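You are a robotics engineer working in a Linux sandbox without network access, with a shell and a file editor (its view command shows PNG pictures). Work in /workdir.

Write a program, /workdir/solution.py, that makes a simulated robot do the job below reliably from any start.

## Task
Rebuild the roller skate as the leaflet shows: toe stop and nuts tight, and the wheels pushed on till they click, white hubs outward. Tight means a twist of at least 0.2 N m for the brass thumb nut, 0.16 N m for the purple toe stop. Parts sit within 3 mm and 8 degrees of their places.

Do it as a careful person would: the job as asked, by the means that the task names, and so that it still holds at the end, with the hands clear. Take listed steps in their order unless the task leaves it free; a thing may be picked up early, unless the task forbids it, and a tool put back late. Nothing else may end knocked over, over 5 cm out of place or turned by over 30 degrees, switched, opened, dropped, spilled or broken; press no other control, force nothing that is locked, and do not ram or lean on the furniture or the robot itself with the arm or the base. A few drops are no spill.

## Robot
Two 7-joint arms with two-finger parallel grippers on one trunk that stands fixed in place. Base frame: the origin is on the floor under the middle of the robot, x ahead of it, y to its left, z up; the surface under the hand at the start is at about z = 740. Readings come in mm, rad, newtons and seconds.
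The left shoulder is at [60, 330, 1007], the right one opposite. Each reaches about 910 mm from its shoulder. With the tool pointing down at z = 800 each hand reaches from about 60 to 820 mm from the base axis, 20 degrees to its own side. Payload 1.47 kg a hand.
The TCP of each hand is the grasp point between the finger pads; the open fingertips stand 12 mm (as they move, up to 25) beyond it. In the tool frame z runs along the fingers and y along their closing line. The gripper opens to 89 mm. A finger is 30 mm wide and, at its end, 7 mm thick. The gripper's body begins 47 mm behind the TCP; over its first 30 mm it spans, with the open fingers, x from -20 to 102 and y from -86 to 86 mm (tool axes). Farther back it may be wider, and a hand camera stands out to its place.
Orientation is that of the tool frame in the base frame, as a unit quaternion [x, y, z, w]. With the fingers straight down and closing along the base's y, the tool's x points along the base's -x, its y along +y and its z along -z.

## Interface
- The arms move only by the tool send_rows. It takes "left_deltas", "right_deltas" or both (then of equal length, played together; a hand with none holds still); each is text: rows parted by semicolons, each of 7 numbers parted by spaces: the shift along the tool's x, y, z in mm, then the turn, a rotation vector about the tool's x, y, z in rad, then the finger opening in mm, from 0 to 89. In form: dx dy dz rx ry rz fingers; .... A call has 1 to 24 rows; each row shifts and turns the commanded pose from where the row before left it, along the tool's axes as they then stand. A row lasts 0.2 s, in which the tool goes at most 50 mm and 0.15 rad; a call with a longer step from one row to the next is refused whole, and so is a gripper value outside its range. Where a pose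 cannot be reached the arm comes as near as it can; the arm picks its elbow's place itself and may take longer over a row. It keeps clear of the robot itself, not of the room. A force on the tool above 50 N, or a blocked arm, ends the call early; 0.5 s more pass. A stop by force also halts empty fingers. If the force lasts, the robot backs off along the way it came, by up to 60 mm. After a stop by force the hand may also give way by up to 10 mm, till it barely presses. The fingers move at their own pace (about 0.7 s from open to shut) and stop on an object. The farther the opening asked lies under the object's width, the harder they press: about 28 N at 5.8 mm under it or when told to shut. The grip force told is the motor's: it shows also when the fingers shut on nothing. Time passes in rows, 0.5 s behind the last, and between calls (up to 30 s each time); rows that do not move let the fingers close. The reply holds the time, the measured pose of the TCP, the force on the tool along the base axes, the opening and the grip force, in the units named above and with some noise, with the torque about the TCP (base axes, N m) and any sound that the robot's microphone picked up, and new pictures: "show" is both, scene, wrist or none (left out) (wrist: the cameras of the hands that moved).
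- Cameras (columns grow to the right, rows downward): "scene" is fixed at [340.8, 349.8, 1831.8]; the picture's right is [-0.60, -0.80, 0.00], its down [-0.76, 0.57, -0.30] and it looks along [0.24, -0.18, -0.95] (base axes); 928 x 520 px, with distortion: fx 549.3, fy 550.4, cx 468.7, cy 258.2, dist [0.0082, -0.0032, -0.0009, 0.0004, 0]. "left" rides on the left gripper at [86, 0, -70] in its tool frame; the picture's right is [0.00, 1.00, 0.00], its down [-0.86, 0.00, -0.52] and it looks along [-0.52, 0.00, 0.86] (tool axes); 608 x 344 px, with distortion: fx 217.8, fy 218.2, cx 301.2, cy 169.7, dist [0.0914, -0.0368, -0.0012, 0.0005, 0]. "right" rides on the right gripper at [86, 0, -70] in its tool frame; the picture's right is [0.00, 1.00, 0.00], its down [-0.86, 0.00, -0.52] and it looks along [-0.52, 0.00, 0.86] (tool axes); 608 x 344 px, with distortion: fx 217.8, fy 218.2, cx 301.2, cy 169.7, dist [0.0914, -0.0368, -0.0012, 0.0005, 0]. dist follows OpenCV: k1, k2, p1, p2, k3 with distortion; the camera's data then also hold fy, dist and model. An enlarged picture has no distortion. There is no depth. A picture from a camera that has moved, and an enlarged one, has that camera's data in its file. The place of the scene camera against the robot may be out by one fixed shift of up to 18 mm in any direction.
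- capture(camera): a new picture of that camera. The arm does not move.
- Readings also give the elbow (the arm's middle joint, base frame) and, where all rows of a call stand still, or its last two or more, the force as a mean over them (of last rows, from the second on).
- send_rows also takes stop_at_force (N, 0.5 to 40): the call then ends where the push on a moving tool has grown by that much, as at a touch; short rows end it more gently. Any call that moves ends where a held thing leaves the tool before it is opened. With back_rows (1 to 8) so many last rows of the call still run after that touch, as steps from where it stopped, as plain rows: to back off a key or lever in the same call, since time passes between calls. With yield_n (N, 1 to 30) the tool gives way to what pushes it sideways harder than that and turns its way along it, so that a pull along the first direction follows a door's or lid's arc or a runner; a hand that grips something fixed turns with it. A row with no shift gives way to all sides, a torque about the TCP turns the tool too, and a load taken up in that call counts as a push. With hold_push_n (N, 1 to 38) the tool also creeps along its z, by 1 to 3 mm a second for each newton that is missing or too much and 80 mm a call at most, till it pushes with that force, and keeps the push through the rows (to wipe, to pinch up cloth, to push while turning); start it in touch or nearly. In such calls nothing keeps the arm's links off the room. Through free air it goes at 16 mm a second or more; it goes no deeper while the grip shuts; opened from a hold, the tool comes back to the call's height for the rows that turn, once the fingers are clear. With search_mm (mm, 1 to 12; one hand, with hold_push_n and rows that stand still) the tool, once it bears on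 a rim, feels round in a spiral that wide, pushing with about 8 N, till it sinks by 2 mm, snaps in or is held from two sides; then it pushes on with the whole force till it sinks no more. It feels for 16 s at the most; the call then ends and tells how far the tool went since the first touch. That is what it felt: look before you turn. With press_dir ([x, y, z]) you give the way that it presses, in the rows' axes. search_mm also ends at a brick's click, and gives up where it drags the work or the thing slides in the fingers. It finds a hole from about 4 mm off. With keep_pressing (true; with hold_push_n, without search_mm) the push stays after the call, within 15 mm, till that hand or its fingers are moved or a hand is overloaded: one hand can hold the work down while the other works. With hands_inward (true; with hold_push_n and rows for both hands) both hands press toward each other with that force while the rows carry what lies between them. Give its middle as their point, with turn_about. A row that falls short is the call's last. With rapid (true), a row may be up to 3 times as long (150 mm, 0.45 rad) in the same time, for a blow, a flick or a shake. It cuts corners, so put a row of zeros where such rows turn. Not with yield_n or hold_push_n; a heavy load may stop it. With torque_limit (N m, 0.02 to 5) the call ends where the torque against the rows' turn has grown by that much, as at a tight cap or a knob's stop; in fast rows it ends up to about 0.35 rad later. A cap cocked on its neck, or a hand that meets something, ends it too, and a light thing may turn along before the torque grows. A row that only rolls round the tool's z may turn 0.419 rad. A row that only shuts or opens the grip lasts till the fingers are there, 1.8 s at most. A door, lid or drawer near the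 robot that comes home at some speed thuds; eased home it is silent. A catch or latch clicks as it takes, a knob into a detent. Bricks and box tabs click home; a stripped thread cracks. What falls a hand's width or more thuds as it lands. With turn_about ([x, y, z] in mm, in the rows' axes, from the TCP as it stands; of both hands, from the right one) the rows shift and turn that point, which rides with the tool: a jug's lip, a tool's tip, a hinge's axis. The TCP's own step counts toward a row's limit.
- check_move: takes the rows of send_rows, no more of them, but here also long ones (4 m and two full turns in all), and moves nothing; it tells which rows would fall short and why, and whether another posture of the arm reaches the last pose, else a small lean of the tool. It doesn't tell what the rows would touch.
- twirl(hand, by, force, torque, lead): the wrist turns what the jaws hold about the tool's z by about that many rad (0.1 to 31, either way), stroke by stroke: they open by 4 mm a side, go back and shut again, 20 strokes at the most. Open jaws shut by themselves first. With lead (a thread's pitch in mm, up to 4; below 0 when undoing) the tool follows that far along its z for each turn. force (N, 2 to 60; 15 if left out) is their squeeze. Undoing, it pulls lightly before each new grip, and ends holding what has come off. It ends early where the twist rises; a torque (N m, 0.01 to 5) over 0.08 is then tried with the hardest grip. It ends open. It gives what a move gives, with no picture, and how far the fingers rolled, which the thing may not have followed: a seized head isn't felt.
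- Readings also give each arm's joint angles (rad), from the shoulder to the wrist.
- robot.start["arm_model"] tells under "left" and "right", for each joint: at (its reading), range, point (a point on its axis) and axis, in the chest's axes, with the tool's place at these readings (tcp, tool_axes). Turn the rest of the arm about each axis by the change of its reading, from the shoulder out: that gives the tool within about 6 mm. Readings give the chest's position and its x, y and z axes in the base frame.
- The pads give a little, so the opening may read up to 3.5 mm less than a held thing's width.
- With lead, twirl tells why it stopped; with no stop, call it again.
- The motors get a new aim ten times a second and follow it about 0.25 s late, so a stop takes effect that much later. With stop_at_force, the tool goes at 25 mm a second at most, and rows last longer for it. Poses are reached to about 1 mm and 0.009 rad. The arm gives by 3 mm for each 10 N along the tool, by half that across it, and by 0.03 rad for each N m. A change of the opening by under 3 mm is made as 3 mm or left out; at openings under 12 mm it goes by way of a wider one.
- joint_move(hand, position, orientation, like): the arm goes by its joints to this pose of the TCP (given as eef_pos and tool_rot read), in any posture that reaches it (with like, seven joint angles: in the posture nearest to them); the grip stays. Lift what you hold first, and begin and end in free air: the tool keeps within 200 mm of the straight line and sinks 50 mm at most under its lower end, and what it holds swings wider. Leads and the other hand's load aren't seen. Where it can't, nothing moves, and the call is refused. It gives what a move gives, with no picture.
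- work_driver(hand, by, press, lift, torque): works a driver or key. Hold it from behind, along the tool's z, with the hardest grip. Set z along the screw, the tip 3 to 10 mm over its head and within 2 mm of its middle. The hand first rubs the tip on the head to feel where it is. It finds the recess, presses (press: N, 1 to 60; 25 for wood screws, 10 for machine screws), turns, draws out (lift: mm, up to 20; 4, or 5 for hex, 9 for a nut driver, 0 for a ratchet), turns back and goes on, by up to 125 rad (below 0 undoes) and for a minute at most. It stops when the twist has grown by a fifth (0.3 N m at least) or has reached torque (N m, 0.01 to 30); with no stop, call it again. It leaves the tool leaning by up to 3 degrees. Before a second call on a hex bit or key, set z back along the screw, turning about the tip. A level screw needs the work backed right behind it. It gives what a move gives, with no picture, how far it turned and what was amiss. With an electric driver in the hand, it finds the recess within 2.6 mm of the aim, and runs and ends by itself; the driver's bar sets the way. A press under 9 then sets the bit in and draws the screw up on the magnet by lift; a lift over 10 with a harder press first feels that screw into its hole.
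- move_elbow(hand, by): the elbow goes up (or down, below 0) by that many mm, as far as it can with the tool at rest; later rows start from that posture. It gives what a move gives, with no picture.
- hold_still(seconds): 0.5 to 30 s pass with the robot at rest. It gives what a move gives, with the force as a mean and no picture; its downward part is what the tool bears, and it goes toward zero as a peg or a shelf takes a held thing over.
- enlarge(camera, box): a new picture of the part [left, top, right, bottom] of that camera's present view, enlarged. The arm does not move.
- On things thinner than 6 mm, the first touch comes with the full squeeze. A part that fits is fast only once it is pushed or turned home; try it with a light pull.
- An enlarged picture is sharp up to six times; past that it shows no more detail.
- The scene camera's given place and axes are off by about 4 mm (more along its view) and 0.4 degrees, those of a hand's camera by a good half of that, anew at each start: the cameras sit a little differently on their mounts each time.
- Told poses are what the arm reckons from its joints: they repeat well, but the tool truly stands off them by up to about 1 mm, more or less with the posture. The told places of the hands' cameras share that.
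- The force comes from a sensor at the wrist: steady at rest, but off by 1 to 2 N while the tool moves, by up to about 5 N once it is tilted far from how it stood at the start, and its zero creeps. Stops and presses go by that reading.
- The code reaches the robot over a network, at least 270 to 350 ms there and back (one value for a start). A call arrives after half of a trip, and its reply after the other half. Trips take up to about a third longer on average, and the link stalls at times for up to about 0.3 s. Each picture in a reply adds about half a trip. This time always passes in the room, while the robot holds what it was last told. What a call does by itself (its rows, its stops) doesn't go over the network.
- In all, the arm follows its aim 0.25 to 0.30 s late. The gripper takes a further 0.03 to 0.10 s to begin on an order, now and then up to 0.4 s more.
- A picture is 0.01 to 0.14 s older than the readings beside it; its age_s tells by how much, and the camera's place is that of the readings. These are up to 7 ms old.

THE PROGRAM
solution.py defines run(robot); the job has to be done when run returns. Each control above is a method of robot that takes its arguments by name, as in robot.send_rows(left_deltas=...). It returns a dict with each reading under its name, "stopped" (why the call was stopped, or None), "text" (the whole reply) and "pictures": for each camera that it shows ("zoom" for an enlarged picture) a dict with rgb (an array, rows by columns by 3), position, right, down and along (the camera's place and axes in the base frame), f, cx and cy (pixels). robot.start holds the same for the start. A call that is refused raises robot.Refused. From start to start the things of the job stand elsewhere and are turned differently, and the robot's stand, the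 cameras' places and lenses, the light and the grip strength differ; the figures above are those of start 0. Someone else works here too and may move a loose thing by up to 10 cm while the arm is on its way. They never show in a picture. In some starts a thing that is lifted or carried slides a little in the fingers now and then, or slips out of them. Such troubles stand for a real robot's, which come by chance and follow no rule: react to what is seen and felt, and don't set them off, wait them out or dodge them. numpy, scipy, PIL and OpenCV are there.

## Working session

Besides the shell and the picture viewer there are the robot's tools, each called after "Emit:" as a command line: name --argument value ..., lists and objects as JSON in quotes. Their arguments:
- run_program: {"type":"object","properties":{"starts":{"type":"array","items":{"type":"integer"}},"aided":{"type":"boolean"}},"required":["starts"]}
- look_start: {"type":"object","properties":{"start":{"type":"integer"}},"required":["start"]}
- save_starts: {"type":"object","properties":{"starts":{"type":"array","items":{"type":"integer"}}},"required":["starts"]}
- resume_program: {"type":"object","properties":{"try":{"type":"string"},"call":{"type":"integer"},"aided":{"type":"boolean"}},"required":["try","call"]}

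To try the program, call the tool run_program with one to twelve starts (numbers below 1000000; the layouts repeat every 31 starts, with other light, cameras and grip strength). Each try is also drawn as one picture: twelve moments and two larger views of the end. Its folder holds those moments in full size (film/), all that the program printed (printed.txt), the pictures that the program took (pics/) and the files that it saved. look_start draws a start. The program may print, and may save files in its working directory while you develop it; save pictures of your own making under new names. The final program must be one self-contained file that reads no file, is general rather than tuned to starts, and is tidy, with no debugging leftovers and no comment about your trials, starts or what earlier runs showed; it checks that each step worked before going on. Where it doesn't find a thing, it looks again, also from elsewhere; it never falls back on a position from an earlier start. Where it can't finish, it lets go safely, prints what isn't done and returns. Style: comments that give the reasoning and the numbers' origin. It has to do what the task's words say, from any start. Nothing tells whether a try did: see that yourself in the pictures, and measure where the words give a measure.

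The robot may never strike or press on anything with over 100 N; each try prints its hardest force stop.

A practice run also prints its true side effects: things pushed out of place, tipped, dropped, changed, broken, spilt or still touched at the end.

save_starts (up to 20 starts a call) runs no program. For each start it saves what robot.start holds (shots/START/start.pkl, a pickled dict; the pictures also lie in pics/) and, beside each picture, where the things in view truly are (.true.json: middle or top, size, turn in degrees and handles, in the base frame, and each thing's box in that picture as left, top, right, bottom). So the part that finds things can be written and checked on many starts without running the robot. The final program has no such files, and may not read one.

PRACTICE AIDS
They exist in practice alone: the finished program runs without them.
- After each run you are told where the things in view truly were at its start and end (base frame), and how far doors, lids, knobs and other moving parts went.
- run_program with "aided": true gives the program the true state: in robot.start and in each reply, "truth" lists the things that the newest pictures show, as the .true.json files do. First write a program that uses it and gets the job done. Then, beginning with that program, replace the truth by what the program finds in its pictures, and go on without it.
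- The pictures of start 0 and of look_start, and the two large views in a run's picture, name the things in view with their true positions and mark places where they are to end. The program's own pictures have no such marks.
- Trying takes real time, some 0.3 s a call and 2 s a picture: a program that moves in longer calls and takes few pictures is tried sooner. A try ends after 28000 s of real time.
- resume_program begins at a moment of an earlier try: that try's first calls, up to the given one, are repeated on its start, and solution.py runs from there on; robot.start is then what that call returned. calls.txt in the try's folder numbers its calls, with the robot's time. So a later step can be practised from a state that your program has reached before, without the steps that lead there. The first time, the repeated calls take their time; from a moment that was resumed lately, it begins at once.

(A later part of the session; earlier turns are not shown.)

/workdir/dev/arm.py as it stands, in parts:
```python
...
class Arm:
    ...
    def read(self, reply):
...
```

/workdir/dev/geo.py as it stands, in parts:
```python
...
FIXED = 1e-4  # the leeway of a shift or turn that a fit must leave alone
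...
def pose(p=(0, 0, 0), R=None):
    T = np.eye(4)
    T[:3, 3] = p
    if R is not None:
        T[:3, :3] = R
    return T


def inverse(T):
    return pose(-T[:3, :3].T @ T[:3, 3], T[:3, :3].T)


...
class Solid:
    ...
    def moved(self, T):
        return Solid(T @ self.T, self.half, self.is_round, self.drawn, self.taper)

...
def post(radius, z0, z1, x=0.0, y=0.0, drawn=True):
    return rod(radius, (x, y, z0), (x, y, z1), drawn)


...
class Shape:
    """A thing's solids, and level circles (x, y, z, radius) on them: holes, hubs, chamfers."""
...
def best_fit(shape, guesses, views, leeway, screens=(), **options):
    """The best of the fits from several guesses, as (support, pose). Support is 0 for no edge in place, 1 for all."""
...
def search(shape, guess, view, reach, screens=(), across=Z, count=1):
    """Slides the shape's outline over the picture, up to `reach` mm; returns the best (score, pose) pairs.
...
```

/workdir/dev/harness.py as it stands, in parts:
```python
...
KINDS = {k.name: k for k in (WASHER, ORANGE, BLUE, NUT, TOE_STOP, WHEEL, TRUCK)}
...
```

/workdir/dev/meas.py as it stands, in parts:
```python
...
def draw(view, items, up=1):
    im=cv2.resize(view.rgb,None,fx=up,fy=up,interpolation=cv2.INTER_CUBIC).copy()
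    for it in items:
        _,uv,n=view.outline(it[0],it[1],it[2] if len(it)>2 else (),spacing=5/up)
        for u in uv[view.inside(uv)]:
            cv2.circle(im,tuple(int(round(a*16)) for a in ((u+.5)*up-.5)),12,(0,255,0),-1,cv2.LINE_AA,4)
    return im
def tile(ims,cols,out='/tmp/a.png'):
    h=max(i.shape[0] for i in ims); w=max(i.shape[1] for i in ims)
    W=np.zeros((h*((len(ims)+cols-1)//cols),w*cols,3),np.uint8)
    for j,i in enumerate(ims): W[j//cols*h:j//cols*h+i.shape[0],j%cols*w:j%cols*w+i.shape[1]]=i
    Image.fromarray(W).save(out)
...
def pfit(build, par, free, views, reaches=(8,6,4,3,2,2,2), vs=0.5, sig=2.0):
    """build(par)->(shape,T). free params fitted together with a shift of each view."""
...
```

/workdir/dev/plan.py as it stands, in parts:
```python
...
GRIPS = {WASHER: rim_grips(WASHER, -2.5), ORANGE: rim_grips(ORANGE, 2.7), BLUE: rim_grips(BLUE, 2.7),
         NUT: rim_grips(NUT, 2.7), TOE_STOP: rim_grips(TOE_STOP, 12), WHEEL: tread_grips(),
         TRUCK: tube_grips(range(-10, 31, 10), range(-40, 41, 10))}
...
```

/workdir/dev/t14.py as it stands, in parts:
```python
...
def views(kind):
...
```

```bash
cd /workdir/dev; for f in mk.sh dbg.py stub.py harness.py main.py e10.py t6.py t13.py t14.py t12.py brief.sh meas.py sheet.py; do echo "=== $f"; cat $f; done; ls ../runs; ls ../runs/022_start4 | head -40; nproc; free -g
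```

```text
=== mk.sh
#!/bin/bash
# mk.sh main [resume-file]
cd /workdir/dev
{ cat geo.py models.py arm.py plan.py job.py $EXTRA dbg.py stub.py harness.py $1.py; echo "RESUME = '$2'"; } > ../solution.py
python3 -m py_compile ../solution.py
=== dbg.py


import pickle, os, time as _time
np.set_printoptions(precision=2, suppress=True, linewidth=200)
TRACE = [True]
_n = [0]
_seen = set()
def trace(arm, reply):
    if not TRACE[0] or not hasattr(arm, 'aim'): return
    import inspect
    names = [f.function for f in inspect.stack(0)[2:6]]
    names = [n for n in names if n not in ('send', 'run', '<module>')][:3]
    extra = [l for l in reply['text'].split('\n') if not l.startswith(('left_', 'right_', 'time', 'chest', 'left joints allow', 'right joints allow'))]
    print(f"{reply['time']:.1f} {arm.name[0]} {'<'.join(names)} p{arm.T[:3,3].round(1)} F{arm.force} M{arm.torque} g{arm.gap} q{' '.join('%.1f' % v for v in arm.joints)}", *extra)
def save_fit(name, view, items, note=''):
    im = view.rgb.copy()
    for it in items:
        _, uv, n = view.outline(it[0], it[1], it[2] if len(it) > 2 else (), spacing=6)
        for u in uv[view.inside(uv)]:
            cv2.circle(im, tuple(int(round(a * 16)) for a in u), 14, (0, 255, 0), -1, cv2.LINE_AA, 4)
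    cv2.putText(im, note, (4, im.shape[0] - 6), 0, 0.45, (255, 255, 0), 1, cv2.LINE_AA)
    _n[0] += 1
    cv2.imwrite(f'f{_n[0]:03d}_{name}.jpg'.replace(' ', '_'), im[..., ::-1], [cv2.IMWRITE_JPEG_QUALITY, 88])
def deg(R): return np.degrees(rotvec_of(R[:3, :3]))
=== stub.py

def stub_survey(job, start):
    import json, glob
    L = {}
    for f in glob.glob(f'/workdir/shots/{start}/pics/*.true.json'):
        for t in json.load(open(f))['things']: L[(t['name'], tuple(t['centre']))] = t
    job.skate = pose((718.8, 109.7, 902)) if start != 19 else pose((580, -425, 900.3), spin(rad(-43) * Z))
    nuts = [np.array(k[1]) for k in L if k[0] == 'brass thumb nut']; blues = [np.array(k[1]) for k in L if k[0] == 'blue cushion']
    for b in blues:
        n = min(nuts, key=lambda n: np.linalg.norm(n - b)); side = 1 if (inverse(job.skate) @ np.r_[b, 1])[1] > 0 else -1
        T = pose((b[0], b[1], 750), spin((bearing(n - b) - side * math.pi / 2) * Z))
        parts, shape = board_layout(side)
        job.boards.append(T); job.fixtures += shape.placed(T); job.parts += [Part(k, T @ P) for k, P in parts]
    job.parts.append(Part(TOE_STOP, pose((528, -20, 755)) if start != 19 else pose((380, -400, 755))))
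=== harness.py

HOLD = False
PROBE = False
class Counting:
    def __init__(self, robot, start, n): self._r, self.start, self.n = robot, start, n
    def __getattr__(self, name):
        f = getattr(self._r, name)
        if name == 'Refused': return f
        def call(**kw):
            self.n += 1
            return f(**kw)
        return call
KINDS = {k.name: k for k in (WASHER, ORANGE, BLUE, NUT, TOE_STOP, WHEEL, TRUCK)}
def checkpoint(job):
    st = dict(n=job.robot.n, start=job.robot.start, skate=job.skate, fixtures=[(s.T, s.half, s.is_round) for s in job.fixtures], boards=job.boards,
              parts=[(p.kind.name, p.T, job.slots.index(p.slot) if p.slot else None, p.home, p.near) for p in job.parts],
              arms=[(a.aim, a.mount, a.opening) for a in job.arms], busy=job.arms.index(job.busy) if job.busy else None)
    pickle.dump(st, open(f'ck{job.robot.n}.pkl', 'wb')); print('CHECKPOINT', job.robot.n)
def restore(robot, file, live=True):
    st = pickle.load(open(file, 'rb'))
    job = Job(Counting(robot, st['start'], st['n']))
    job.skate = st['skate']
    if 'boards' not in st:
        stub_survey(job, 0); job.skate = st['skate']
        st['parts'] = [p + (q.home, q.near) for p, q in zip(st['parts'], job.parts)]; job.parts = []
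    else:
        job.boards = st['boards']
        for T, side in zip(job.boards, (1, -1)): job.fixtures += board_layout(side)[1].placed(T)
    for name, T, k, home, near in st['parts']:
        p = Part(KINDS[name], home); job.parts.append(p); p.T, p.near = T, near
        if k is not None: p.slot = job.slots[k]; p.slot.part = p
    for a, s in zip(job.arms, st['arms']):
        a.aim, a.mount, a.opening = s
        if live: a.send([np.zeros(6)])
    job.busy = None if st['busy'] is None else job.arms[st['busy']]
    return job
=== main.py

def run(robot):
    if RESUME:
        job = restore(robot, RESUME)
    else:
        job = Job(Counting(robot, robot.start, 0))
        job.survey()
    try:
        for slot in job.slots:
            if not slot.part:
                checkpoint(job)
                job.fill(slot)
        checkpoint(job)
        print('ALL DONE')
    except Defeat as why:
        print('DEFEAT', why)
    job.use(None)
=== e10.py

def run(robot):
    global PROBE
    job = restore(robot, RESUME)
    PROBE = True
    job.fill(job.slots[-2])
    PROBE = False
    arm = job.overlook(apply(job.boards[0] if job.boards[0][1,3] < 0 else job.boards[1], (-55, 0, 0)))
    B = [b for b in job.boards if b[1,3] < 0][0]
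    for k in range(2):
        for x, y in ((0, 80), (0, -80), (-110, 80), (-110, -80)):
            arm.look(around(apply(B, (x, y, 10)), 60))
        if k == 0: arm.move(shifted(arm.aim, np.array([-170, -60, -90])))
    checkpoint(job)
    job.fill(job.slots[-1])
    checkpoint(job)
    job.use(None)
=== t6.py
import sys,pickle,time
exec(''.join(open(f'/workdir/dev/{n}.py').read() for n in 'geo models arm plan job dbg stub'.split()))
class R: pass
for st in map(int,sys.argv[1:]):
    r=R(); r.start=pickle.load(open(f'/workdir/shots/{st}/start.pkl','rb')); job=Job(r); stub_survey(job,st)
    for slot in job.slots:
        t0=time.time()
        part,plan=job.choose(slot,GRIPS[slot.kind])
        A=plan.pick@plan.grip; B=job.seat(slot)@plan.place@plan.grip
        f=lambda T:f"z{T[:3,2]} xaz {math.degrees(bearing(T[:3,0])):.0f}"
        print(st,f'{slot.name:26s} {plan.arm.name[0]} {plan.cost:5.2f} from {part.T[:2,3].round()} {f(A)} -> {f(B)} arc {math.degrees(plan.arc):.0f} {time.time()-t0:.1f}s')
        part.T,part.slot,slot.part=job.seat(slot),slot,part
=== t13.py
import sys
src=''.join(open(f'/workdir/dev/{n}.py').read() for n in 'geo models arm plan job dbg stub harness'.split()); exec(src)
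class R: Refused=Exception
job=restore(R(),'/workdir/runs/022_start2/ck26.pkl',live=False)
for slot in (job.slots[0],job.slots[11],job.slots[12]):
  for arm in job.arms:
    print(slot.name,arm.name,arm.chain.length)
    P=job.planner(arm,slot); seat=job.seat(slot)
    for (c,g),tilt in zip(GRIPS[slot.kind],range(0,51,10)):
        poses=np.array([seat@t@g for t in TURNS[::2]]); cost,_=P.strain(poses); q,m=arm.chain.solve(poses)
        o=np.roll(np.arange(18),9-cost.argmin())
        print(tilt,'cost',' '.join('%4.1f'%v if v<9 else '   -' for v in cost[o]))
        if tilt in(30,50): print('     q4',' '.join('%4.1f'%v for v in q[o,3])); print('     q6',' '.join('%4.1f'%v for v in q[o,5]))
print(arm.chain.low,arm.chain.high)
=== t14.py
import sys,glob,json,re
from PIL import Image
src=''.join(open(f'/workdir/dev/{n}.py').read() for n in 'geo models arm plan job dbg stub harness'.split()); exec(src)
m=open('/workdir/dev/meas.py').read(); exec(m[m.index('def pic'):m.index('def tool_axes')]); exec(m[m.index('def pfit'):])
class R: Refused=Exception
def views(kind):
    out=[]
    for run in ('022_start1','022_start2','022_start3','022_start4'):
        cks=sorted(int(re.findall(r'ck(\d+)',f)[0]) for f in glob.glob(f'/workdir/runs/{run}/ck*.pkl'))
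        for i,(a,b) in enumerate(zip(cks,cks[1:])):
            j0=restore(R(),f'/workdir/runs/{run}/ck{a}.pkl',live=False); j1=restore(R(),f'/workdir/runs/{run}/ck{b}.pkl',live=False)
            slot=j1.slots[i]
            if slot.kind is not kind: continue
            fs=[f for f in sorted(glob.glob(f'/workdir/runs/{run}/pics/*_zoom.png')) if a<int(f.split('/')[-1][:3])<=b]
            if len(fs)!=3: continue
            arm=j1.busy; T0=j0.parts[j1.parts.index(slot.part)].T.copy(); T0[2,3]+=750-j0.boards[0 if T0[1,3]>110 else 1][2,3]
            def V(f,gap):
                p=pic(f); T=camera_of(p)@inverse(arm.told_mount); arm.gap=gap; v=arm.view_from(T,p); v.T=T; return v
            out.append((V(fs[0],kind.width+SPREAD),T0,V(fs[1],kind.width),V(fs[2],kind.width+LET_GO),j1.seat(slot),j1))
    return out
kind=KINDS[sys.argv[1]]; D=views(kind); print(len(D))
vs=[]
for v,T0,vh,vs_,seat,j in D:
    s,T=best_fit(kind.shape,[G for _,G in search(kind.shape,T0,v,8)],[v],(3,3,FIXED,FIXED,FIXED,FIXED))
    v.eye=v.eye-T[:3,3]; v.screens=[s.moved(pose(-T[:3,3])) for s in v.screens]; vs.append(v)
h=kind.height
def build(p):
    return Shape([Solid(pose((0,0,(p['zt']-h/2)/2)),(p['rt'],p['rt'],(p['zt']+h/2)/2),True,True,(p['rt']-p['rb'])/(p['zt']+h/2)+1e-9)],[(0,0,p['zt'],p['rh'])]),pose()
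par=dict(rt=kind.width/2,rb=kind.width/2,rh=5.25,zt=h/2)
par=pfit(build,par,['rt','rb','rh'],vs,reaches=(5,4,3,2,2),vs=0.4,sig=1)
crop=lambda im:im[:,130:480]
tile([crop(draw(v,[build(par)])) for v in vs[:5]]+[crop(d[2].rgb) for d in D[:5]]+[crop(d[3].rgb) for d in D[:5]],5)
=== t12.py
exec(open('/workdir/dev/meas.py').read()); exec(open('/workdir/dev/models.py').read())
import pickle,time
ims=[]
run='021_start1'
st=pickle.load(open(f'/workdir/runs/{run}/ck26.pkl','rb')); mount=st['arms'][0][1]
told=inverse(pose(st['start']['left_eef_pos'],Rotation.from_quat(st['start']['left_tool_rot']).as_matrix()))@camera_of(st['start']['pictures']['left'])
def V(n):
    p=pic(f'/workdir/runs/{run}/pics/{n:03d}_zoom.png'); return View(p,camera_of(p)@inverse(told)@mount)
for ns,pt in (((30,33),(524,76,740)),((52,55),(660,386,750)),((58,61),(660,386,750))):
  for k in (1,2):
    views=[V(n) for n in ns[:k]]
    kind=TOE_STOP; t=time.time()
    score, T = recognise(kind.shape, kind.lies(np.array(pt)), views, 8, (3, 3, 1, 0.02, 0.02, 0.1), 3, lambda T: shows_colour(views[0],kind,T))
    print(ns,score,T[:3,3],T[:3,2],time.time()-t); ims.append(draw(views[-1],[(kind.shape,T)]))
tile(ims,3)
=== brief.sh
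#!/bin/bash
# brief.sh run : log without the per-call trace
grep -v -E '^[0-9]+\.[0-9] [lr] |^  push |^  hub' /workdir/runs/$1/printed.txt | sed 's/array//g; s/  */ /g' | cut -c1-190
=== meas.py
import sys,json,glob; sys.path.insert(0,'/workdir/dev')
from geo import *
from PIL import Image
np.set_printoptions(precision=2, suppress=True, linewidth=160)
def pic(f):
    c=json.load(open(f.replace('.png','.json'))); c['rgb']=np.array(Image.open(f).convert('RGB')); return c
def draw(view, items, up=1):
    im=cv2.resize(view.rgb,None,fx=up,fy=up,interpolation=cv2.INTER_CUBIC).copy()
    for it in items:
        _,uv,n=view.outline(it[0],it[1],it[2] if len(it)>2 else (),spacing=5/up)
        for u in uv[view.inside(uv)]:
            cv2.circle(im,tuple(int(round(a*16)) for a in ((u+.5)*up-.5)),12,(0,255,0),-1,cv2.LINE_AA,4)
    return im
def tile(ims,cols,out='/tmp/a.png'):
    h=max(i.shape[0] for i in ims); w=max(i.shape[1] for i in ims)
    W=np.zeros((h*((len(ims)+cols-1)//cols),w*cols,3),np.uint8)
    for j,i in enumerate(ims): W[j//cols*h:j//cols*h+i.shape[0],j%cols*w:j%cols*w+i.shape[1]]=i
    Image.fromarray(W).save(out)
def tool_axes(p):
    r,d,a=(np.array(p[k]) for k in('right','down','along'))
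    return np.c_[-.857*d-.515*a, r, -.515*d+.857*a]

def ext(gap): return 55*math.sqrt(1-(0.645-(89-gap)/110)**2)-42.04
def fing(T,gap):
    g=gap/2; e=ext(gap); out=[]
    for s in (-1,1):
        out+= [box((-17,17),(s*(g-1),s*(g+9)),(-30+e,14+e)).moved(T), box((-17,17),(s*g,s*(g+16)),(-50+e,2+e)).moved(T), box((-17,17),(s*g,s*(g+42)),(-80,-28+e)).moved(T)]
    return out
def mkview(f,he=(-1.78,.64,-1.,-1.73,-2.86,-4.44),gap=89):
    p=pic(f); A=tool_axes(p); T=pose(np.array(p['position'])-A@[86,0,-70],A)
    v=View(p,shifted(camera_of(p),A@np.array(he[:3])),fing(T,gap)); v.axes=v.axes@spin(A@np.array(he[3:])/1000).T; v.T=T
    return v
def pfit(build, par, free, views, reaches=(8,6,4,3,2,2,2), vs=0.5, sig=2.0):
    """build(par)->(shape,T). free params fitted together with a shift of each view."""
    par=dict(par); par0=dict(par); sh=np.zeros((len(views),3)); eye0=[v.eye.copy() for v in views]
    for reach in reaches:
        rows=[];rhs=[];W=[]
        shape,T=build(par)
        for j,v in enumerate(views):
            step=3*v.pixel_size(T[:3,3])
            def alle(shape,T,cnt=None):
                return [e for s in shape.placed(T) if s.drawn for e in s.edges(v.eye,step)]+[circle(apply(T,c[:3]),T[:3,:3],c[3],step) for c in shape.circles]
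            E=alle(shape,T); pts=np.concatenate([e[0] for e in E]); tan=np.concatenate([e[1] for e in E]); eid=np.concatenate([[i]*len(e[0]) for i,e in enumerate(E)])
            seen=np.ones(len(pts),bool)
            for s in shape.placed(T)+v.screens: seen&=~s.hides(v.eye,pts)
            uv=v.project(pts); seen&=v.inside(uv,4)
            pts,tan,uv,eid=pts[seen],tan[seen],uv[seen],eid[seen]
            al=unit(v.project(pts+.05*tan)-uv); n=np.c_[-al[:,1],al[:,0]]
            off,cl=v.edge_peaks(uv,n,reach); w=cl*np.exp(-2*(off/reach)**2); b=np.arange(len(uv)),w.argmax(1); off,w=off[b],w[b]
            J=np.zeros((len(pts),len(free)+3*len(views)))
            for i,k in enumerate(free):
                p2=dict(par); h=.02; p2[k]+=h; E2=alle(*build(p2))
                for e in np.unique(eid):
                    m=eid==e
                    if len(E2)!=len(E): continue
                    q,t=E2[e]; 
                    if len(q)!=len(E[e][0]):
                        p2[k]-=2*h; E3=alle(*build(p2)); p2[k]+=2*h; q=2*E[e][0]-E3[e][0] if len(E3[e][0])==len(E[e][0]) else q
                    if len(q)==len(E[e][0]): d=((pts[m][:,None]-E[e][0][None])**2).sum(2).argmin(1); J[m,i]=((v.project(q[d])-uv[m])*n[m]).sum(1)/h
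            for a in range(3): J[:,len(free)+3*j+a]=((v.project(pts-.01*np.eye(3)[a])-uv)*n).sum(1)/.01
            rows.append(J);rhs.append(off);W.append(w/8)
        J=np.concatenate(rows);r=np.concatenate(rhs);w=np.concatenate(W)
        pr=np.r_[[1/sig**2]*len(free),[1/vs**2]*sh.size]; cur=np.r_[[par[k]-par0[k] for k in free],sh.ravel()]
        H=J.T@(J*w[:,None])+np.diag(pr)
        d=np.linalg.solve(H,J.T@(w*r)-pr*cur)
        for i,k in enumerate(free): par[k]+=d[i]
        sh+=d[len(free):].reshape(-1,3)
        for v,e,s in zip(views,eye0,sh): v.eye=e+s
    sd=np.sqrt(np.diag(np.linalg.inv(H)))
    print(' '.join(f'{k}={par[k]:.2f}(±{sd[i]:.2f})' for i,k in enumerate(free))); print('view shifts',sh.round(2).tolist(),'support',w.mean()*8)
    return par
=== sheet.py
import sys
from PIL import Image, ImageDraw
def sheet(files, out, cols=2, w=760):
    ims=[Image.open(f).convert('RGB') for f in files]
    ims=[im.resize((w,int(im.height*w/im.width)),Image.LANCZOS) for im in ims]
    h=max(im.height for im in ims); rows=(len(ims)+cols-1)//cols
    W=Image.new('RGB',(w*cols,h*rows))
    for j,im in enumerate(ims):
        ImageDraw.Draw(im).text((3,3),files[j].split('/')[-1],fill=(255,255,0))
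        W.paste(im,((j%cols)*w,(j//cols)*h))
    W.save(out)
if __name__=='__main__':
    sheet(sys.argv[3:], '/tmp/a.png', int(sys.argv[1]), int(sys.argv[2]))
002_start1
003_start0
004_start0
005_start0
006_start0
007_start0
008_start0
009_start0
010_start0
011_start0
012_start0
013_start0
014_start0
015_start0
016_start0
017_start0
018_start0
019_start0
020_start0
021_start1
021_start2
022_start1
022_start2
022_start3
022_start4
calls.txt
ck113.pkl
ck128.pkl
ck144.pkl
ck161.pkl
ck201.pkl
ck216.pkl
ck231.pkl
ck249.pkl
ck26.pkl
ck266.pkl
ck351.pkl
ck450.pkl
ck478.pkl
ck503.pkl
ck523.pkl
ck556.pkl
ck81.pkl
ck98.pkl
f001_pads.jpg
f002_pads.jpg
f003_skate.jpg
f004_skate.jpg
f005_board.jpg
f006_board.jpg
f007_stray_toe_stop.jpg
f008_stray2_toe_stop.jpg
f009_stray2_toe_stop.jpg
f010_pick_toe_stop.jpg
f011_sight_toe_stop.jpg
f012_seated_toe_stop.jpg
f013_pick_steel_washer.jpg
f014_sight_lower_rear_steel_washer.jpg
f015_seated_lower_rear_steel_washer.jpg
f016_pick_steel_washer.jpg
f017_sight_lower_front_steel_washer.jpg
f018_seated_lower_front_steel_washer.jpg
f019_pick_orange_cushion.jpg
f020_sight_rear_orange_cushion.jpg
f021_seated_rear_orange_cushion.jpg
2
               total        used        free      shared  buff/cache   available
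Mem:               3           0           3           0           0           3
Swap:              0           0           0
```

```bash
cd /workdir/dev; ./brief.sh 022_start3 | head -150; ls ../runs/022_start3/pics | head -30; head -20 ../runs/022_start3/calls.txt | cut -c1-150
```

```text
calib left 0.53 [-3.01 -4.83 0.96]
calib right 0.56 [ 2.92 0.26 -2.1 ]
skate 0.71 [719.85 109.55 902.44] [-0.04 -0.1 -0.08]
board 1 0.55 [708.16 452.51 750.89] [0. 0. 2.13]
board -1 0.68 [ 762.57 -241.58 750.78] [-0. 0. 20.98]
 stray toe stop 0.67 (([658.16, -46.18, 764.62]), ([ 0., -0., -1.]))
 two looks 0.87 [658.39 -46.43 755.7 ] [-0.01 0.01 1. ] free 0.87 [658.42 -46.47 755.72] [-0.01 0.01 1. ]
CHECKPOINT 25
== toe stop: left cost 2.78 from [658.39 -46.43 755.7 ] z [ 0.64 -0.12 -0.76] -> [ 0.11 0.63 -0.77] arc 200
 pick toe stop 0.7 (([657.62, -47.8 , 755.93]), ([-0.77, -1.37, 0.23]), ([-0., -0., -0.]))
 held 0.66 [-0.34 0.18 0. ] [-0.01 -0.02 0. ] slid 0.69 [0.08 0.15 0.46] [-0.26 -2.09 0.02]
 host 0.67 [-1.63 0.42 0.41] pin 0.57 [ 0.12 -0.01 -0. ]
 felt 4.0 [-0.36 -0.43 4. ]
 stroke 0 0.27 7.3 False 200 [-1.1 -0.14 3.39] F [ 2.3 -3. -5.8] twist 0.048 38.1
 stroke 1 0.27 6.3 False 200 [-1.56 -0.11 6.64] F [ 1.8 -1.8 4.7] twist -0.011 38.1
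 stroke 2 0.27 5.3 False 200 [-1.17 0.12 5.34] F [-0.4 -1. 5.3] twist 0.018 37.5
 stroke 3 0.27 4.3 False 200 [-1.05 -0.08 4.26] F [ 1.2 -1.3 3.1] twist 0.001 37.5
 stroke 4 0.27 3.3 False 200 [-1.38 -0.22 3.35] F [-0.3 0. 6. ] twist 0.019 37.3
 stroke 5 0.27 2.3 False 200 [-1.71 -0. 2.14] F [ 2.1 -1.7 2.8] twist 0.041 37.3
 stroke 6 0.27 1.3 False 200 [-1.44 -0.2 1.46] F [-0.1 -0.8 3.2] twist 0.037 37.5
 stroke 7 0.27 0.3 True 28 [-0.5 -0.54 1.93] F [ 1.6 -0.9 1.4] twist -0.152 37.5
 stroke 8 snug 0.27 0.16 True 9 [-0.4 -0.3 1.34] F [0.4 0. 0.8] twist -0.17 37.3
 seated 0.66 [-0.22 -0.39 -0.51] [-0.76 0.98 -0. ]
CHECKPOINT 81
== lower rear steel washer: left cost 1.18 from [706.12 507.47 761.39] z [ 0.49 0.11 -0.87] -> [ 0.47 -0.17 -0.87] arc 0
 pick steel washer 0.66 (([705.76, 508.19, 762.56]), ([-0.35, 0.72, 1.17]), ([-0., 0., 0.]))
 held 0.73 [-0.59 -0.12 0.03] [-0.01 0.08 -0. ] slid 0.74 [-0.65 -0.13 -0.1 ] [-0.21 1.42 0.01]
 host 0.68 [-0.12 0.28 0.27] pin 0.55 [0.04 0.04 0. ]
 pressed -0.25 [ 0.12 -0.41 -0.15]
 seated 0.69 [0.18 0.19 0.48] [-1.07 1.25 0. ]
CHECKPOINT 97
== lower front steel washer: right cost 1.19 from [ 782.26 -292.93 761.28] z [ 0.5 0.01 -0.87] -> [ 0.39 0.32 -0.87] arc 0
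 pick steel washer 0.81 (([ 781.8 , -293.5 , 762.26]), ([-0.47, -0.56, 0.98]), ([-0., 0., -0.]))
 held 0.75 [-0.68 0.27 0.06] [ 0.01 0.11 -0. ] slid 0.79 [-0.75 0.3 -0.15] [0.16 2.01 0.02]
 host 0.82 [-0.31 0.99 0.81] pin 0.83 [-0.01 -0.07 0. ]
 pressed 37.97 [ 0.07 0.02 37.97]
 felt -0.41 [-1.71 0.52 -0.41]
 seated 0.72 [-0.65 -0.08 0.82] [ 0.14 -0.42 -0. ]
CHECKPOINT 112
== rear orange cushion: left cost 1.39 from [710.21 397.55 756.89] z [ 0.46 0.19 -0.87] -> [ 0.47 -0.17 -0.87] arc 0
 pick orange cushion 0.7 (([709.13, 397.66, 756.23]), ([-1.08, 0.11, -0.67]), ([ 0., -0., -0.]))
 held 0.62 [-0.3 -0.39 -0.09] [0.05 0.02 0. ] slid 0.71 [-1.73 -0.84 -4.22] [-1. 2. 0.07]
 host 0.65 [-0.02 0.47 0.48] pin 0.63 [-0.01 -0. 0.01]
 pressed 40.49 [-1.35 1.15 40.89]
 felt -4.5 [-1.29 -0.19 -4.5 ]
 seated 0.69 [0.43 0.38 1.56] [-2.21 -1.28 0. ]
CHECKPOINT 129
== front orange cushion: right cost 1.60 from [ 742.88 -190.23 756.78] z [ 0.5 0.01 -0.87] -> [ 0.39 0.32 -0.87] arc 0
 pick orange cushion 0.73 (([ 741.99, -191.23, 755.83]), ([-0.89, -1.01, -0.96]), ([-0., -0., 0.]))
 held 0.64 [-0.69 0.08 -0.06] [0. 0.04 0. ] slid 0.74 [-2.32 0.15 -4.16] [ 0.17 1.93 -0.01]
 host 0.78 [-0.3 1.14 1.05] pin 0.7 [ 0.04 -0.1 0.01]
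 pressed 40.38 [ 0.27 0.49 40.38]
 felt -4.91 [-1.67 1.22 -4.91]
 seated 0.75 [ 0.47 -0. 0.97] [ 0.16 -0.13 0. ]
CHECKPOINT 147
== rear truck: left cost 2.70 from [588.71 516.12 778.09] z [ 0.31 -0.49 -0.81] -> [ 0.3 -0.5 -0.81] arc 0
 pick truck 0.7 (([587.35, 516.1 , 778.45]), ([-1.36, -0.01, 0.35]), ([-0. , -0. , -0.06]))
 held 0.7 [-0.39 0.04 -0.12] [ 0.04 0. -0.14] slid 0.71 [-0.47 0.05 0.11] [ 0.08 0.4 -0.21]
 host 0.73 [-0.44 -0.07 0.45] pin 0.61 [-0.19 0.3 -0. ]
 pressed -0.67 [-0.39 0.18 -0.87]
 seated 0.67 [-0.45 0.59 -0.25] [-0.15 -0.8 -1.02]
CHECKPOINT 164
== front truck: right cost 3.10 from [ 677.67 -346.96 777.98] z [ 0.04 -0.52 -0.85] -> [ 0.15 0.5 -0.85] arc 0
 pick truck 0.84 (([ 676.3 , -348.93, 778.25]), ([-1.38, -1.97, 0.26]), ([-0. , -0. , 0.04]))
 held 0.79 [-0.29 1.19 0.09] [ 0.02 -0.05 0.15] slid 0.8 [-0.03 1.2 0.46] [-0.07 -0.78 0.25]
 host 0.79 [-1.86 1.02 0.16] pin 0.73 [ 0.05 -0.13 -0. ]
 pressed -0.5 [ 1.1 0.52 -0.38]
 seated 0.72 [0.6 0.06 0.37] [-0.66 -0.71 0.43]
CHECKPOINT 182
== rear blue cushion: left cost 1.32 from [708.16 452.51 756.39] z [ 0.64 0.02 -0.77] -> [ 0.64 -0. -0.76] arc 0
 pick blue cushion 0.83 (([707.28, 453.27, 756.97]), ([-0.89, 0.76, 0.58]), ([-0., 0., -0.]))
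 held 0.78 [-0.6 0.28 -0.15] [-0.08 0.03 -0. ] slid 0.83 [-0.66 0.22 -1.11] [-1.16 -0.75 0.04]
 host 0.83 [-0.66 0.47 1.38] pin 0.74 [-0.02 0.05 0. ]
 pressed -1.32 [-0.05 -0.23 -1.21]
 seated 0.86 [0.3 0.44 0.29] [-1.18 -0.32 -0. ]
CHECKPOINT 199
== front blue cushion: right cost 1.59 from [ 762.57 -241.58 756.28] z [ 0.55 0.33 -0.77] -> [ 0.63 0.11 -0.77] arc 0
 pick blue cushion 0.9 (([ 761.85, -241.92, 757.81]), ([-0.73, -0.34, 1.53]), ([-0., 0., -0.]))
 held 0.81 [-0.65 -0.28 -0.15] [0.02 0.06 0. ] slid 0.86 [-0.82 -0.24 -1.69] [ 0.24 -1.81 -0. ]
 host 0.82 [-0.54 0.03 0.41] pin 0.72 [ 0.02 -0.13 0. ]
 pressed -0.31 [-0.09 0.14 -0.3 ]
 seated 0.9 [ 0.56 -0.65 1.52] [-0.66 0.55 0. ]
CHECKPOINT 216
== upper rear steel washer: left cost 1.29 from [712.25 342.59 761.39] z [ 0.5 0.02 -0.87] -> [ 0.49 -0.09 -0.87] arc 0
 pick steel washer 0.66 (([711.9 , 342.89, 762.96]), ([-0.35, 0.31, 1.56]), ([-0., 0., 0.]))
 held 0.77 [-0.37 0.44 0.02] [-0.01 0.06 -0. ] slid 0.78 [-0.44 0.42 -0.2 ] [-0.31 1.17 0.01]
 host 0.81 [-0.28 0.59 0.8 ] pin 0.69 [0.03 0.02 0.01]
 pressed -0.7 [-0.03 -0.36 -0.6 ]
 seated 0.69 [0.35 0.56 0.05] [-0.45 0.33 -0. ]
CHECKPOINT 231
== upper front steel washer: right cost 1.11 from [ 723.19 -138.87 761.28] z [ 0.63 -0.1 -0.77] -> [ 0.61 0.22 -0.77] arc 0
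 pick steel washer 0.92 (([ 722.66, -139.95, 763.21]), ([-0.54, -1.07, 1.92]), ([0., 0., 0.]))
 held 0.7 [-1.52 -0.02 -0.12] [-0. 0.03 0. ] slid 0.75 [-2.7 0. -4.88] [ 0.17 18.92 -0.08]
 host 0.88 [-0.61 0.14 0.61] pin 0.86 [-0.01 -0.12 0.01]
 pressed -0.57 [-0.04 0.43 -0.59]
 seated 0.71 [ 0.02 -0.31 1.14] [-0.12 0.79 -0. ]
CHECKPOINT 248
== rear brass thumb nut: left cost 4.17 from [703.96 565.43 756.39] z [ 0.6 0.24 -0.77] -> [ 0.42 0.49 -0.77] arc 130
 pick brass thumb nut 0.49 (([702.97, 566.15, 757.2 ]), ([-0.99, 0.71, 0.81]), ([-0., 0., -0.]))
 held 0.56 [-0.71 0.41 -0.08] [ 0.03 -0.04 0. ] slid 0.58 [-0.6 0.35 -0.06] [-0.42 -1.44 0.02]
 host 0.85 [-1.21 0.38 0.8 ] pin 0.76 [0. 0.01 0. ]
 felt 10.02 [-0.24 -0.5 10.02]
 stroke 0 0.31 8.7 False 130 [-0.23 -0.55 9.51] F [ 1.4 -0.1 3.6] twist 0.045 25.7
 stroke 1 0.31 8.16 False 130 [0.16 0.03 7.79] F [3.4 0.4 2.2] twist -0.02 26.7
 stroke 2 0.31 7.62 False 130 [-0.25 -0.39 7.19] F [ 4.3 -0.1 1.7] twist -0.002 25.7
 stroke 3 0.31 7.08 False 130 [0.2 0.11 6.68] F [1.7 0.7 2.9] twist 0.019 26.7
 stroke 4 0.31 6.54 False 130 [-0.45 -0.54 5.8 ] F [ 4.4 -2. 1.7] twist 0.02 25.7
 stroke 5 0.31 5.99 False 130 [-0.09 0.08 5.59] F [1.3 0.9 2.4] twist 0.0 26.7
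 stroke 6 0.31 5.45 False 129 [0.4 0.42 4.81] F [-0.4 1.3 3.1] twist 0.019 25.7
 stroke 7 0.31 4.92 False 130 [0.08 0.12 4.53] F [1.7 0.9 2.5] twist 0.018 26.7
 stroke 8 0.31 4.37 False 130 [-0.17 -0.44 3.32] F [3.4 0.7 2.5] twist -0.01 25.7
 stroke 9 0.31 3.83 False 130 [-0.03 0.03 3.2 ] F [2.2 1. 2.5] twist 0.006 26.7
 stroke 10 0.31 3.29 False 130 [-0.01 0.02 2.38] F [1.4 0.8 2.6] twist 0.021 25.7
 stroke 11 0.31 2.75 False 130 [-0.3 -0.38 2.01] F [ 4.3 -0.6 2. ] twist 0.008 26.7
 stroke 12 0.31 2.21 False 130 [0.6 0.34 0.92] F [3.7 0.7 0.8] twist 0.017 25.7
 stroke 13 0.31 1.67 False 130 [-0.01 -0.06 0.9 ] F [3. 0.9 2.5] twist 0.003 26.7
 stroke 14 0.31 1.13 False 129 [0.37 0.46 0.32] F [2.5 1.1 2. ] twist -0.018 25.9
 stroke 15 0.31 0.59 False 130 [0.08 0.07 0.41] F [4.3 1. 1. ] twist 0.015 26.7
 stroke 16 0.31 0.05 True 129 [0.89 0.74 0.28] F [2.7 0.9 1.3] twist -0.039 25.7
 stroke 17 snug 0.31 -0.48 True 49 [-0.87 -0.29 1.32] F [ 0.4 -0.9 0.5] twist -0.008 25.9
 seated 0.54 [ 0.58 -0.69 0.42] [-0.17 -0.12 0. ]
CHECKPOINT 334
== front brass thumb nut: right cost 4.67 from [ 803.03 -347.09 756.28] z [ 0.64 0.01 -0.77] -> [ 0. 0.64 -0.77] arc 110
 pick brass thumb nut 0.68 (([ 802.51, -348.01, 756.69]), ([-0.52, -0.92, 0.41]), ([-0., 0., -0.]))
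 held 0.6 [-1.05 -0.1 -0.01] [-0.02 0.01 -0. ] slid 0.69 [-0.96 -0.11 1.1 ] [-0.28 0.47 -0.02]
 host 0.79 [-2.14 0.92 0.8 ] pin 0.6 [ 0.05 0.06 -0. ]
 felt 8.67 [ 0.01 -0.46 8.63]
 stroke 0 0.31 8.7 False 110 [-0.71 -0.98 8.25] F [ 0.6 -1.8 -1.2] twist 0.075 25.7
 stroke 1 0.31 8.24 False 110 [-0.9 -0.32 8.03] F [-0.9 -1.2 0.9] twist 0.079 25.7
 stroke 2 0.31 7.78 False 110 [-0.63 -0.27 8.44] F [-1.1 -1.3 1.8] twist 0.12 25.7
 stroke 3 0.31 7.32 False 110 [-0.86 -0.69 7.63] F [ 0. -1.6 1.6] twist 0.059 25.7
 stroke 4 0.31 6.86 False 110 [-0.83 -0.95 7.24] F [ 0.8 -1.3 1.4] twist 0.076 25.7
 stroke 5 0.31 6.41 False 110 [-0.7 -0.8 6.63] F [ 0.5 -1.9 1.3] twist 0.099 25.7
 stroke 6 0.31 5.95 False 110 [-0.83 -0.71 6.45] F [-0.5 -1.8 1.2] twist 0.019 25.7
 stroke 7 0.31 5.49 False 110 [-0.87 -0.64 5.74] F [-0.1 -1.6 1.8] twist 0.038 25.7
 stroke 8 0.31 5.03 False 110 [-0.64 -0.69 5.05] F [-0.3 -2.2 1.3] twist 0.03 25.7
 stroke 9 0.31 4.57 False 110 [-0.82 -0.68 5.23] F [-0.2 -1.9 1.7] twist 0.007 25.7
 stroke 10 0.31 4.11 False 110 [-1.05 -0.67 3.91] F [-1.2 -1.5 1.7] twist 0.079 25.7
 stroke 11 0.31 3.65 False 110 [-0.68 -0.59 3.73] F [-1.4 -1.2 1.4] twist 0.039 25.7
 stroke 12 0.31 3.2 False 110 [-0.91 -0.26 3.32] F [-0.9 -1.2 1.6] twist 0.048 25.7
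 stroke 13 0.31 2.74 False 110 [-0.68 -0.35 2.99] F [-1.2 -1. 1.6] twist 0.067 25.7
 stroke 14 0.31 2.28 False 110 [-0.57 0.15 1.62] F [-0.8 -2.4 -0.5] twist 0.074 25.7
 stroke 15 0.31 1.82 False 110 [-0.7 -0.5 2.3] F [-1.1 -0.6 1.6] twist 0.086 25.7
 stroke 16 0.31 1.36 False 110 [-0.62 -0.29 1.73] F [-0.8 -0.2 1.7] twist 0.075 25.7
 stroke 17 0.31 0.9 False 110 [-0.63 0.06 1.12] F [-0.4 -1.1 2.4] twist 0.098 25.7
 stroke 18 0.31 0.44 False 110 [-0.53 -0.18 1.41] F [-1.8 -2.1 1.9] twist 0.115 25.7
 stroke 19 0.31 -0.01 True 102 [-0.78 -0.08 1.43] F [0.2 0.3 0.5] twist 0.022 25.7
 stroke 20 snug 0.31 -0.44 True 4 [ 0.89 -0.23 0.38] F [-1.3 -1.9 0.7] twist -0.002 26.5
 seated 0.64 [ 0.17 -1.13 1.03] [-1.14 0.27 -0. ]
CHECKPOINT 434
000_left.json
000_left.png
000_right.json
000_right.png
000_scene.json
000_scene.png
004_scene.json
004_scene.png
005_left.json
005_left.png
006_right.json
006_right.png
008_zoom.json
008_zoom.png
011_zoom.json
011_zoom.png
015_left.json
015_left.png
016_zoom.json
016_zoom.png
017_zoom.json
017_zoom.png
020_zoom.json
020_zoom.png
025_zoom.json
025_zoom.png
027_zoom.json
027_zoom.png
029_zoom.json
029_zoom.png
1 3.5 s joint_move
2 7.3 s joint_move
3 7.6 s capture
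4 8.1 s capture
5 8.5 s capture
6 10.1 s send_rows
7 10.4 s enlarge
8 12.7 s send_rows
9 13.1 s enlarge
10 16.6 s joint_move
11 18.8 s send_rows
12 19.2 s capture
13 21.7 s enlarge
14 22.4 s enlarge
15 24.7 s joint_move
16 25.0 s enlarge
17 29.4 s joint_move
18 31.4 s joint_move
19 32.8 s send_rows
20 33.1 s enlarge
```

```bash
cd /workdir/dev; python3 - <<'E'
s=open('t14.py').read()
s=s.replace("""            fs=[f for f in sorted(glob.glob(f'/workdir/runs/{run}/pics/*_zoom.png')) if a<int(f.split('/')[-1][:3])<=b]
""","""            ns=[int(l.split()[0]) for l in open(f'/workdir/runs/{run}/calls.txt') if l.split()[-1]=='enlarge']
            fs=[f for n,f in zip(ns,sorted(glob.glob(f'/workdir/runs/{run}/pics/*_zoom.png'))) if a<n<=b]
""")
open('t14.py','w').write(s)
E
python3 t14.py "orange cushion"
```

```text
7
rt=12.18(±0.02) rb=12.36(±0.03) rh=5.30(±0.02)
view shifts [[-0.01, -0.0, -0.32], [0.04, 0.01, -0.04], [-0.04, 0.01, 0.0], [0.01, 0.01, 0.06], [0.07, -0.02, 0.13], [0.06, -0.01, -0.05], [0.05, 0.01, 0.14]] support 0.6925356369622269
```

View /tmp/a.png

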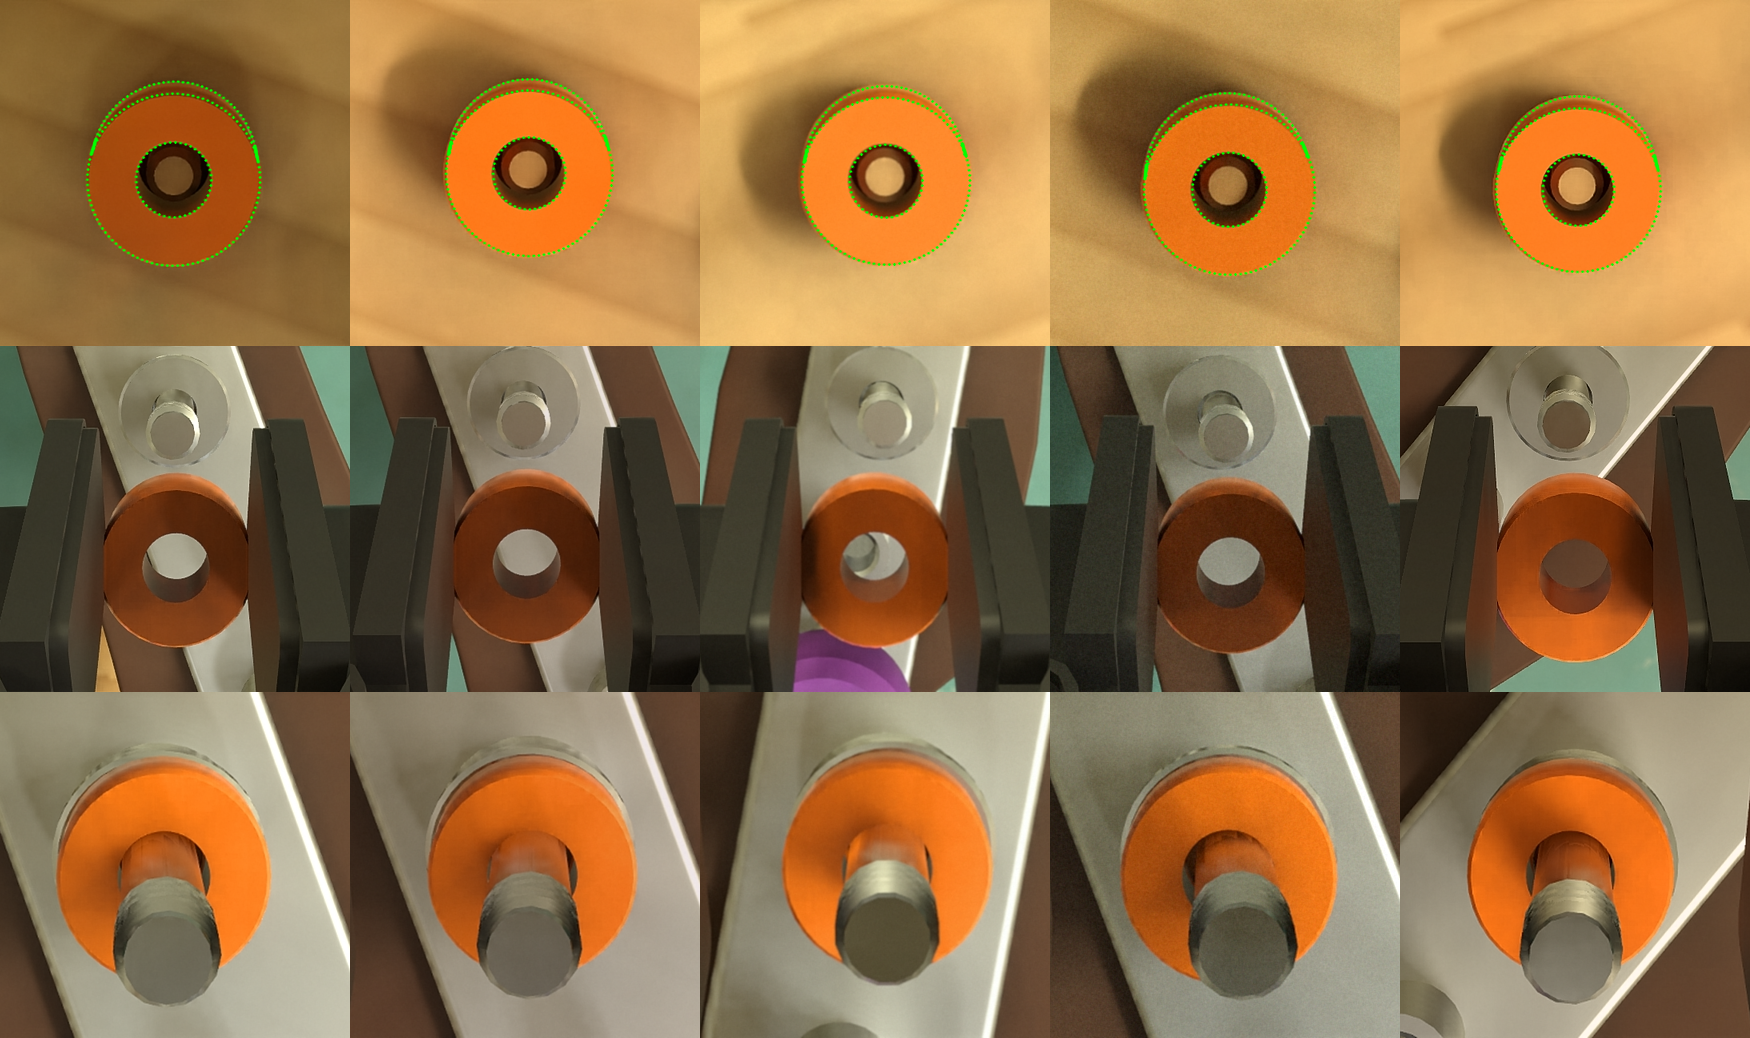

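```bash
cd /workdir/dev; cat > t15.py <<'E'
exec(open('/workdir/dev/t14.py').read().split("kind=KINDS")[0])
kind=KINDS[sys.argv[1]]; D=views(kind); print(len(D))
vs=[]
for v,T0,vh,vs_,seat,j in D:
    s,T=best_fit(kind.shape,[G for _,G in search(kind.shape,T0,v,8)],[v],(3,3,FIXED,FIXED,FIXED,FIXED))
    # the grip: find which tilt it was from the tool's pose
    tilt=round(math.degrees(math.acos(-v.T[2,2]))/10); grip=GRIPS[kind][tilt][1]
    G=vh.T@inverse(grip)
    s,T=best_fit(kind.shape,[G for _,G in search(kind.shape,G,vh,5,across=vh.axes[2])],[vh],(1.5,1.5,FIXED,FIXED,FIXED,FIXED),axes=vh.axes.T)
    vh.eye=vh.eye-T[:3,3]; vh.screens=[s.moved(pose(-T[:3,3])) for s in vh.screens]; vs.append(vh)
h=kind.height
def build(p):
    return Shape([post(p['r'],-h/2+p['c'],h/2-p['c']),post(p['rt'],-h/2,h/2,drawn=False)],[(0,0,s*h/2,r) for s in(-1,1) for r in (p['rh'],p['rt'])]),pose()
par=dict(r=float(sys.argv[2]),rt=float(sys.argv[3]),rh=5.25,c=float(sys.argv[4]))
par=pfit(build,par,['r','rt','rh','c'],vs,reaches=(4,3,3,2,2),vs=0.3,sig=1)
crop=lambda im:cv2.resize(im[90:330,180:430],None,fx=1.75,fy=1.75,interpolation=cv2.INTER_CUBIC)
tile([crop(draw(v,[build(par)])) for v in vs[:4]]+[crop(v.rgb) for v in vs[:4]],4)
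E
python3 t15.py "steel washer" 13.5 12.8 0.7; cp /tmp/a.png /tmp/w.png; python3 t15.py "blue cushion" 12.5 11.8 1; cp /tmp/a.png /tmp/b.png; python3 t15.py "orange cushion" 12.5 11.8 1; cp /tmp/a.png /tmp/o.png; python3 - <<'E'
from PIL import Image
ims=[Image.open(f'/tmp/{n}.png') for n in 'owb']
W=Image.new('RGB',(ims[0].width,ims[0].height*2))
W.paste(ims[0],(0,0)); h=ims[0].height//2
W.paste(ims[1].crop((0,h,ims[0].width,2*h)),(0,2*h)); W.paste(ims[2].crop((0,h,ims[0].width,2*h)),(0,3*h)); W.save('/tmp/a.png')
E
```

```text
12
r=13.39(±0.02) rt=12.68(±0.01) rh=5.31(±0.02) c=0.70(±0.07)
view shifts [[0.18, -0.07, 0.21], [0.09, 0.06, -0.1], [-0.0, -0.03, -0.49], [0.08, 0.05, -0.1], [0.19, -0.05, 0.25], [0.01, -0.02, -0.42], [0.1, -0.02, -0.08], [0.09, -0.01, -0.26], [0.19, -0.03, 0.29], [0.12, -0.03, 0.15], [0.18, -0.0, 0.31], [0.08, 0.02, -0.07]] support 0.7717732394037369
4
r=12.24(±0.03) rt=11.99(±0.03) rh=5.24(±0.03) c=1.16(±0.30)
view shifts [[0.05, -0.07, -0.07], [0.08, 0.03, -0.02], [0.05, 0.03, -0.05], [0.05, 0.07, 0.11]] support 0.7083164471097536
7
r=12.26(±0.03) rt=11.80(±0.02) rh=5.25(±0.02) c=1.00(±0.10)
view shifts [[-0.04, -0.07, 0.05], [0.02, 0.1, -0.17], [-0.05, 0.02, -0.04], [0.07, 0.08, -0.02], [0.05, 0.06, -0.14], [0.06, 0.19, 0.09], [0.15, -0.16, 0.14]] support 0.5825563061192188
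```

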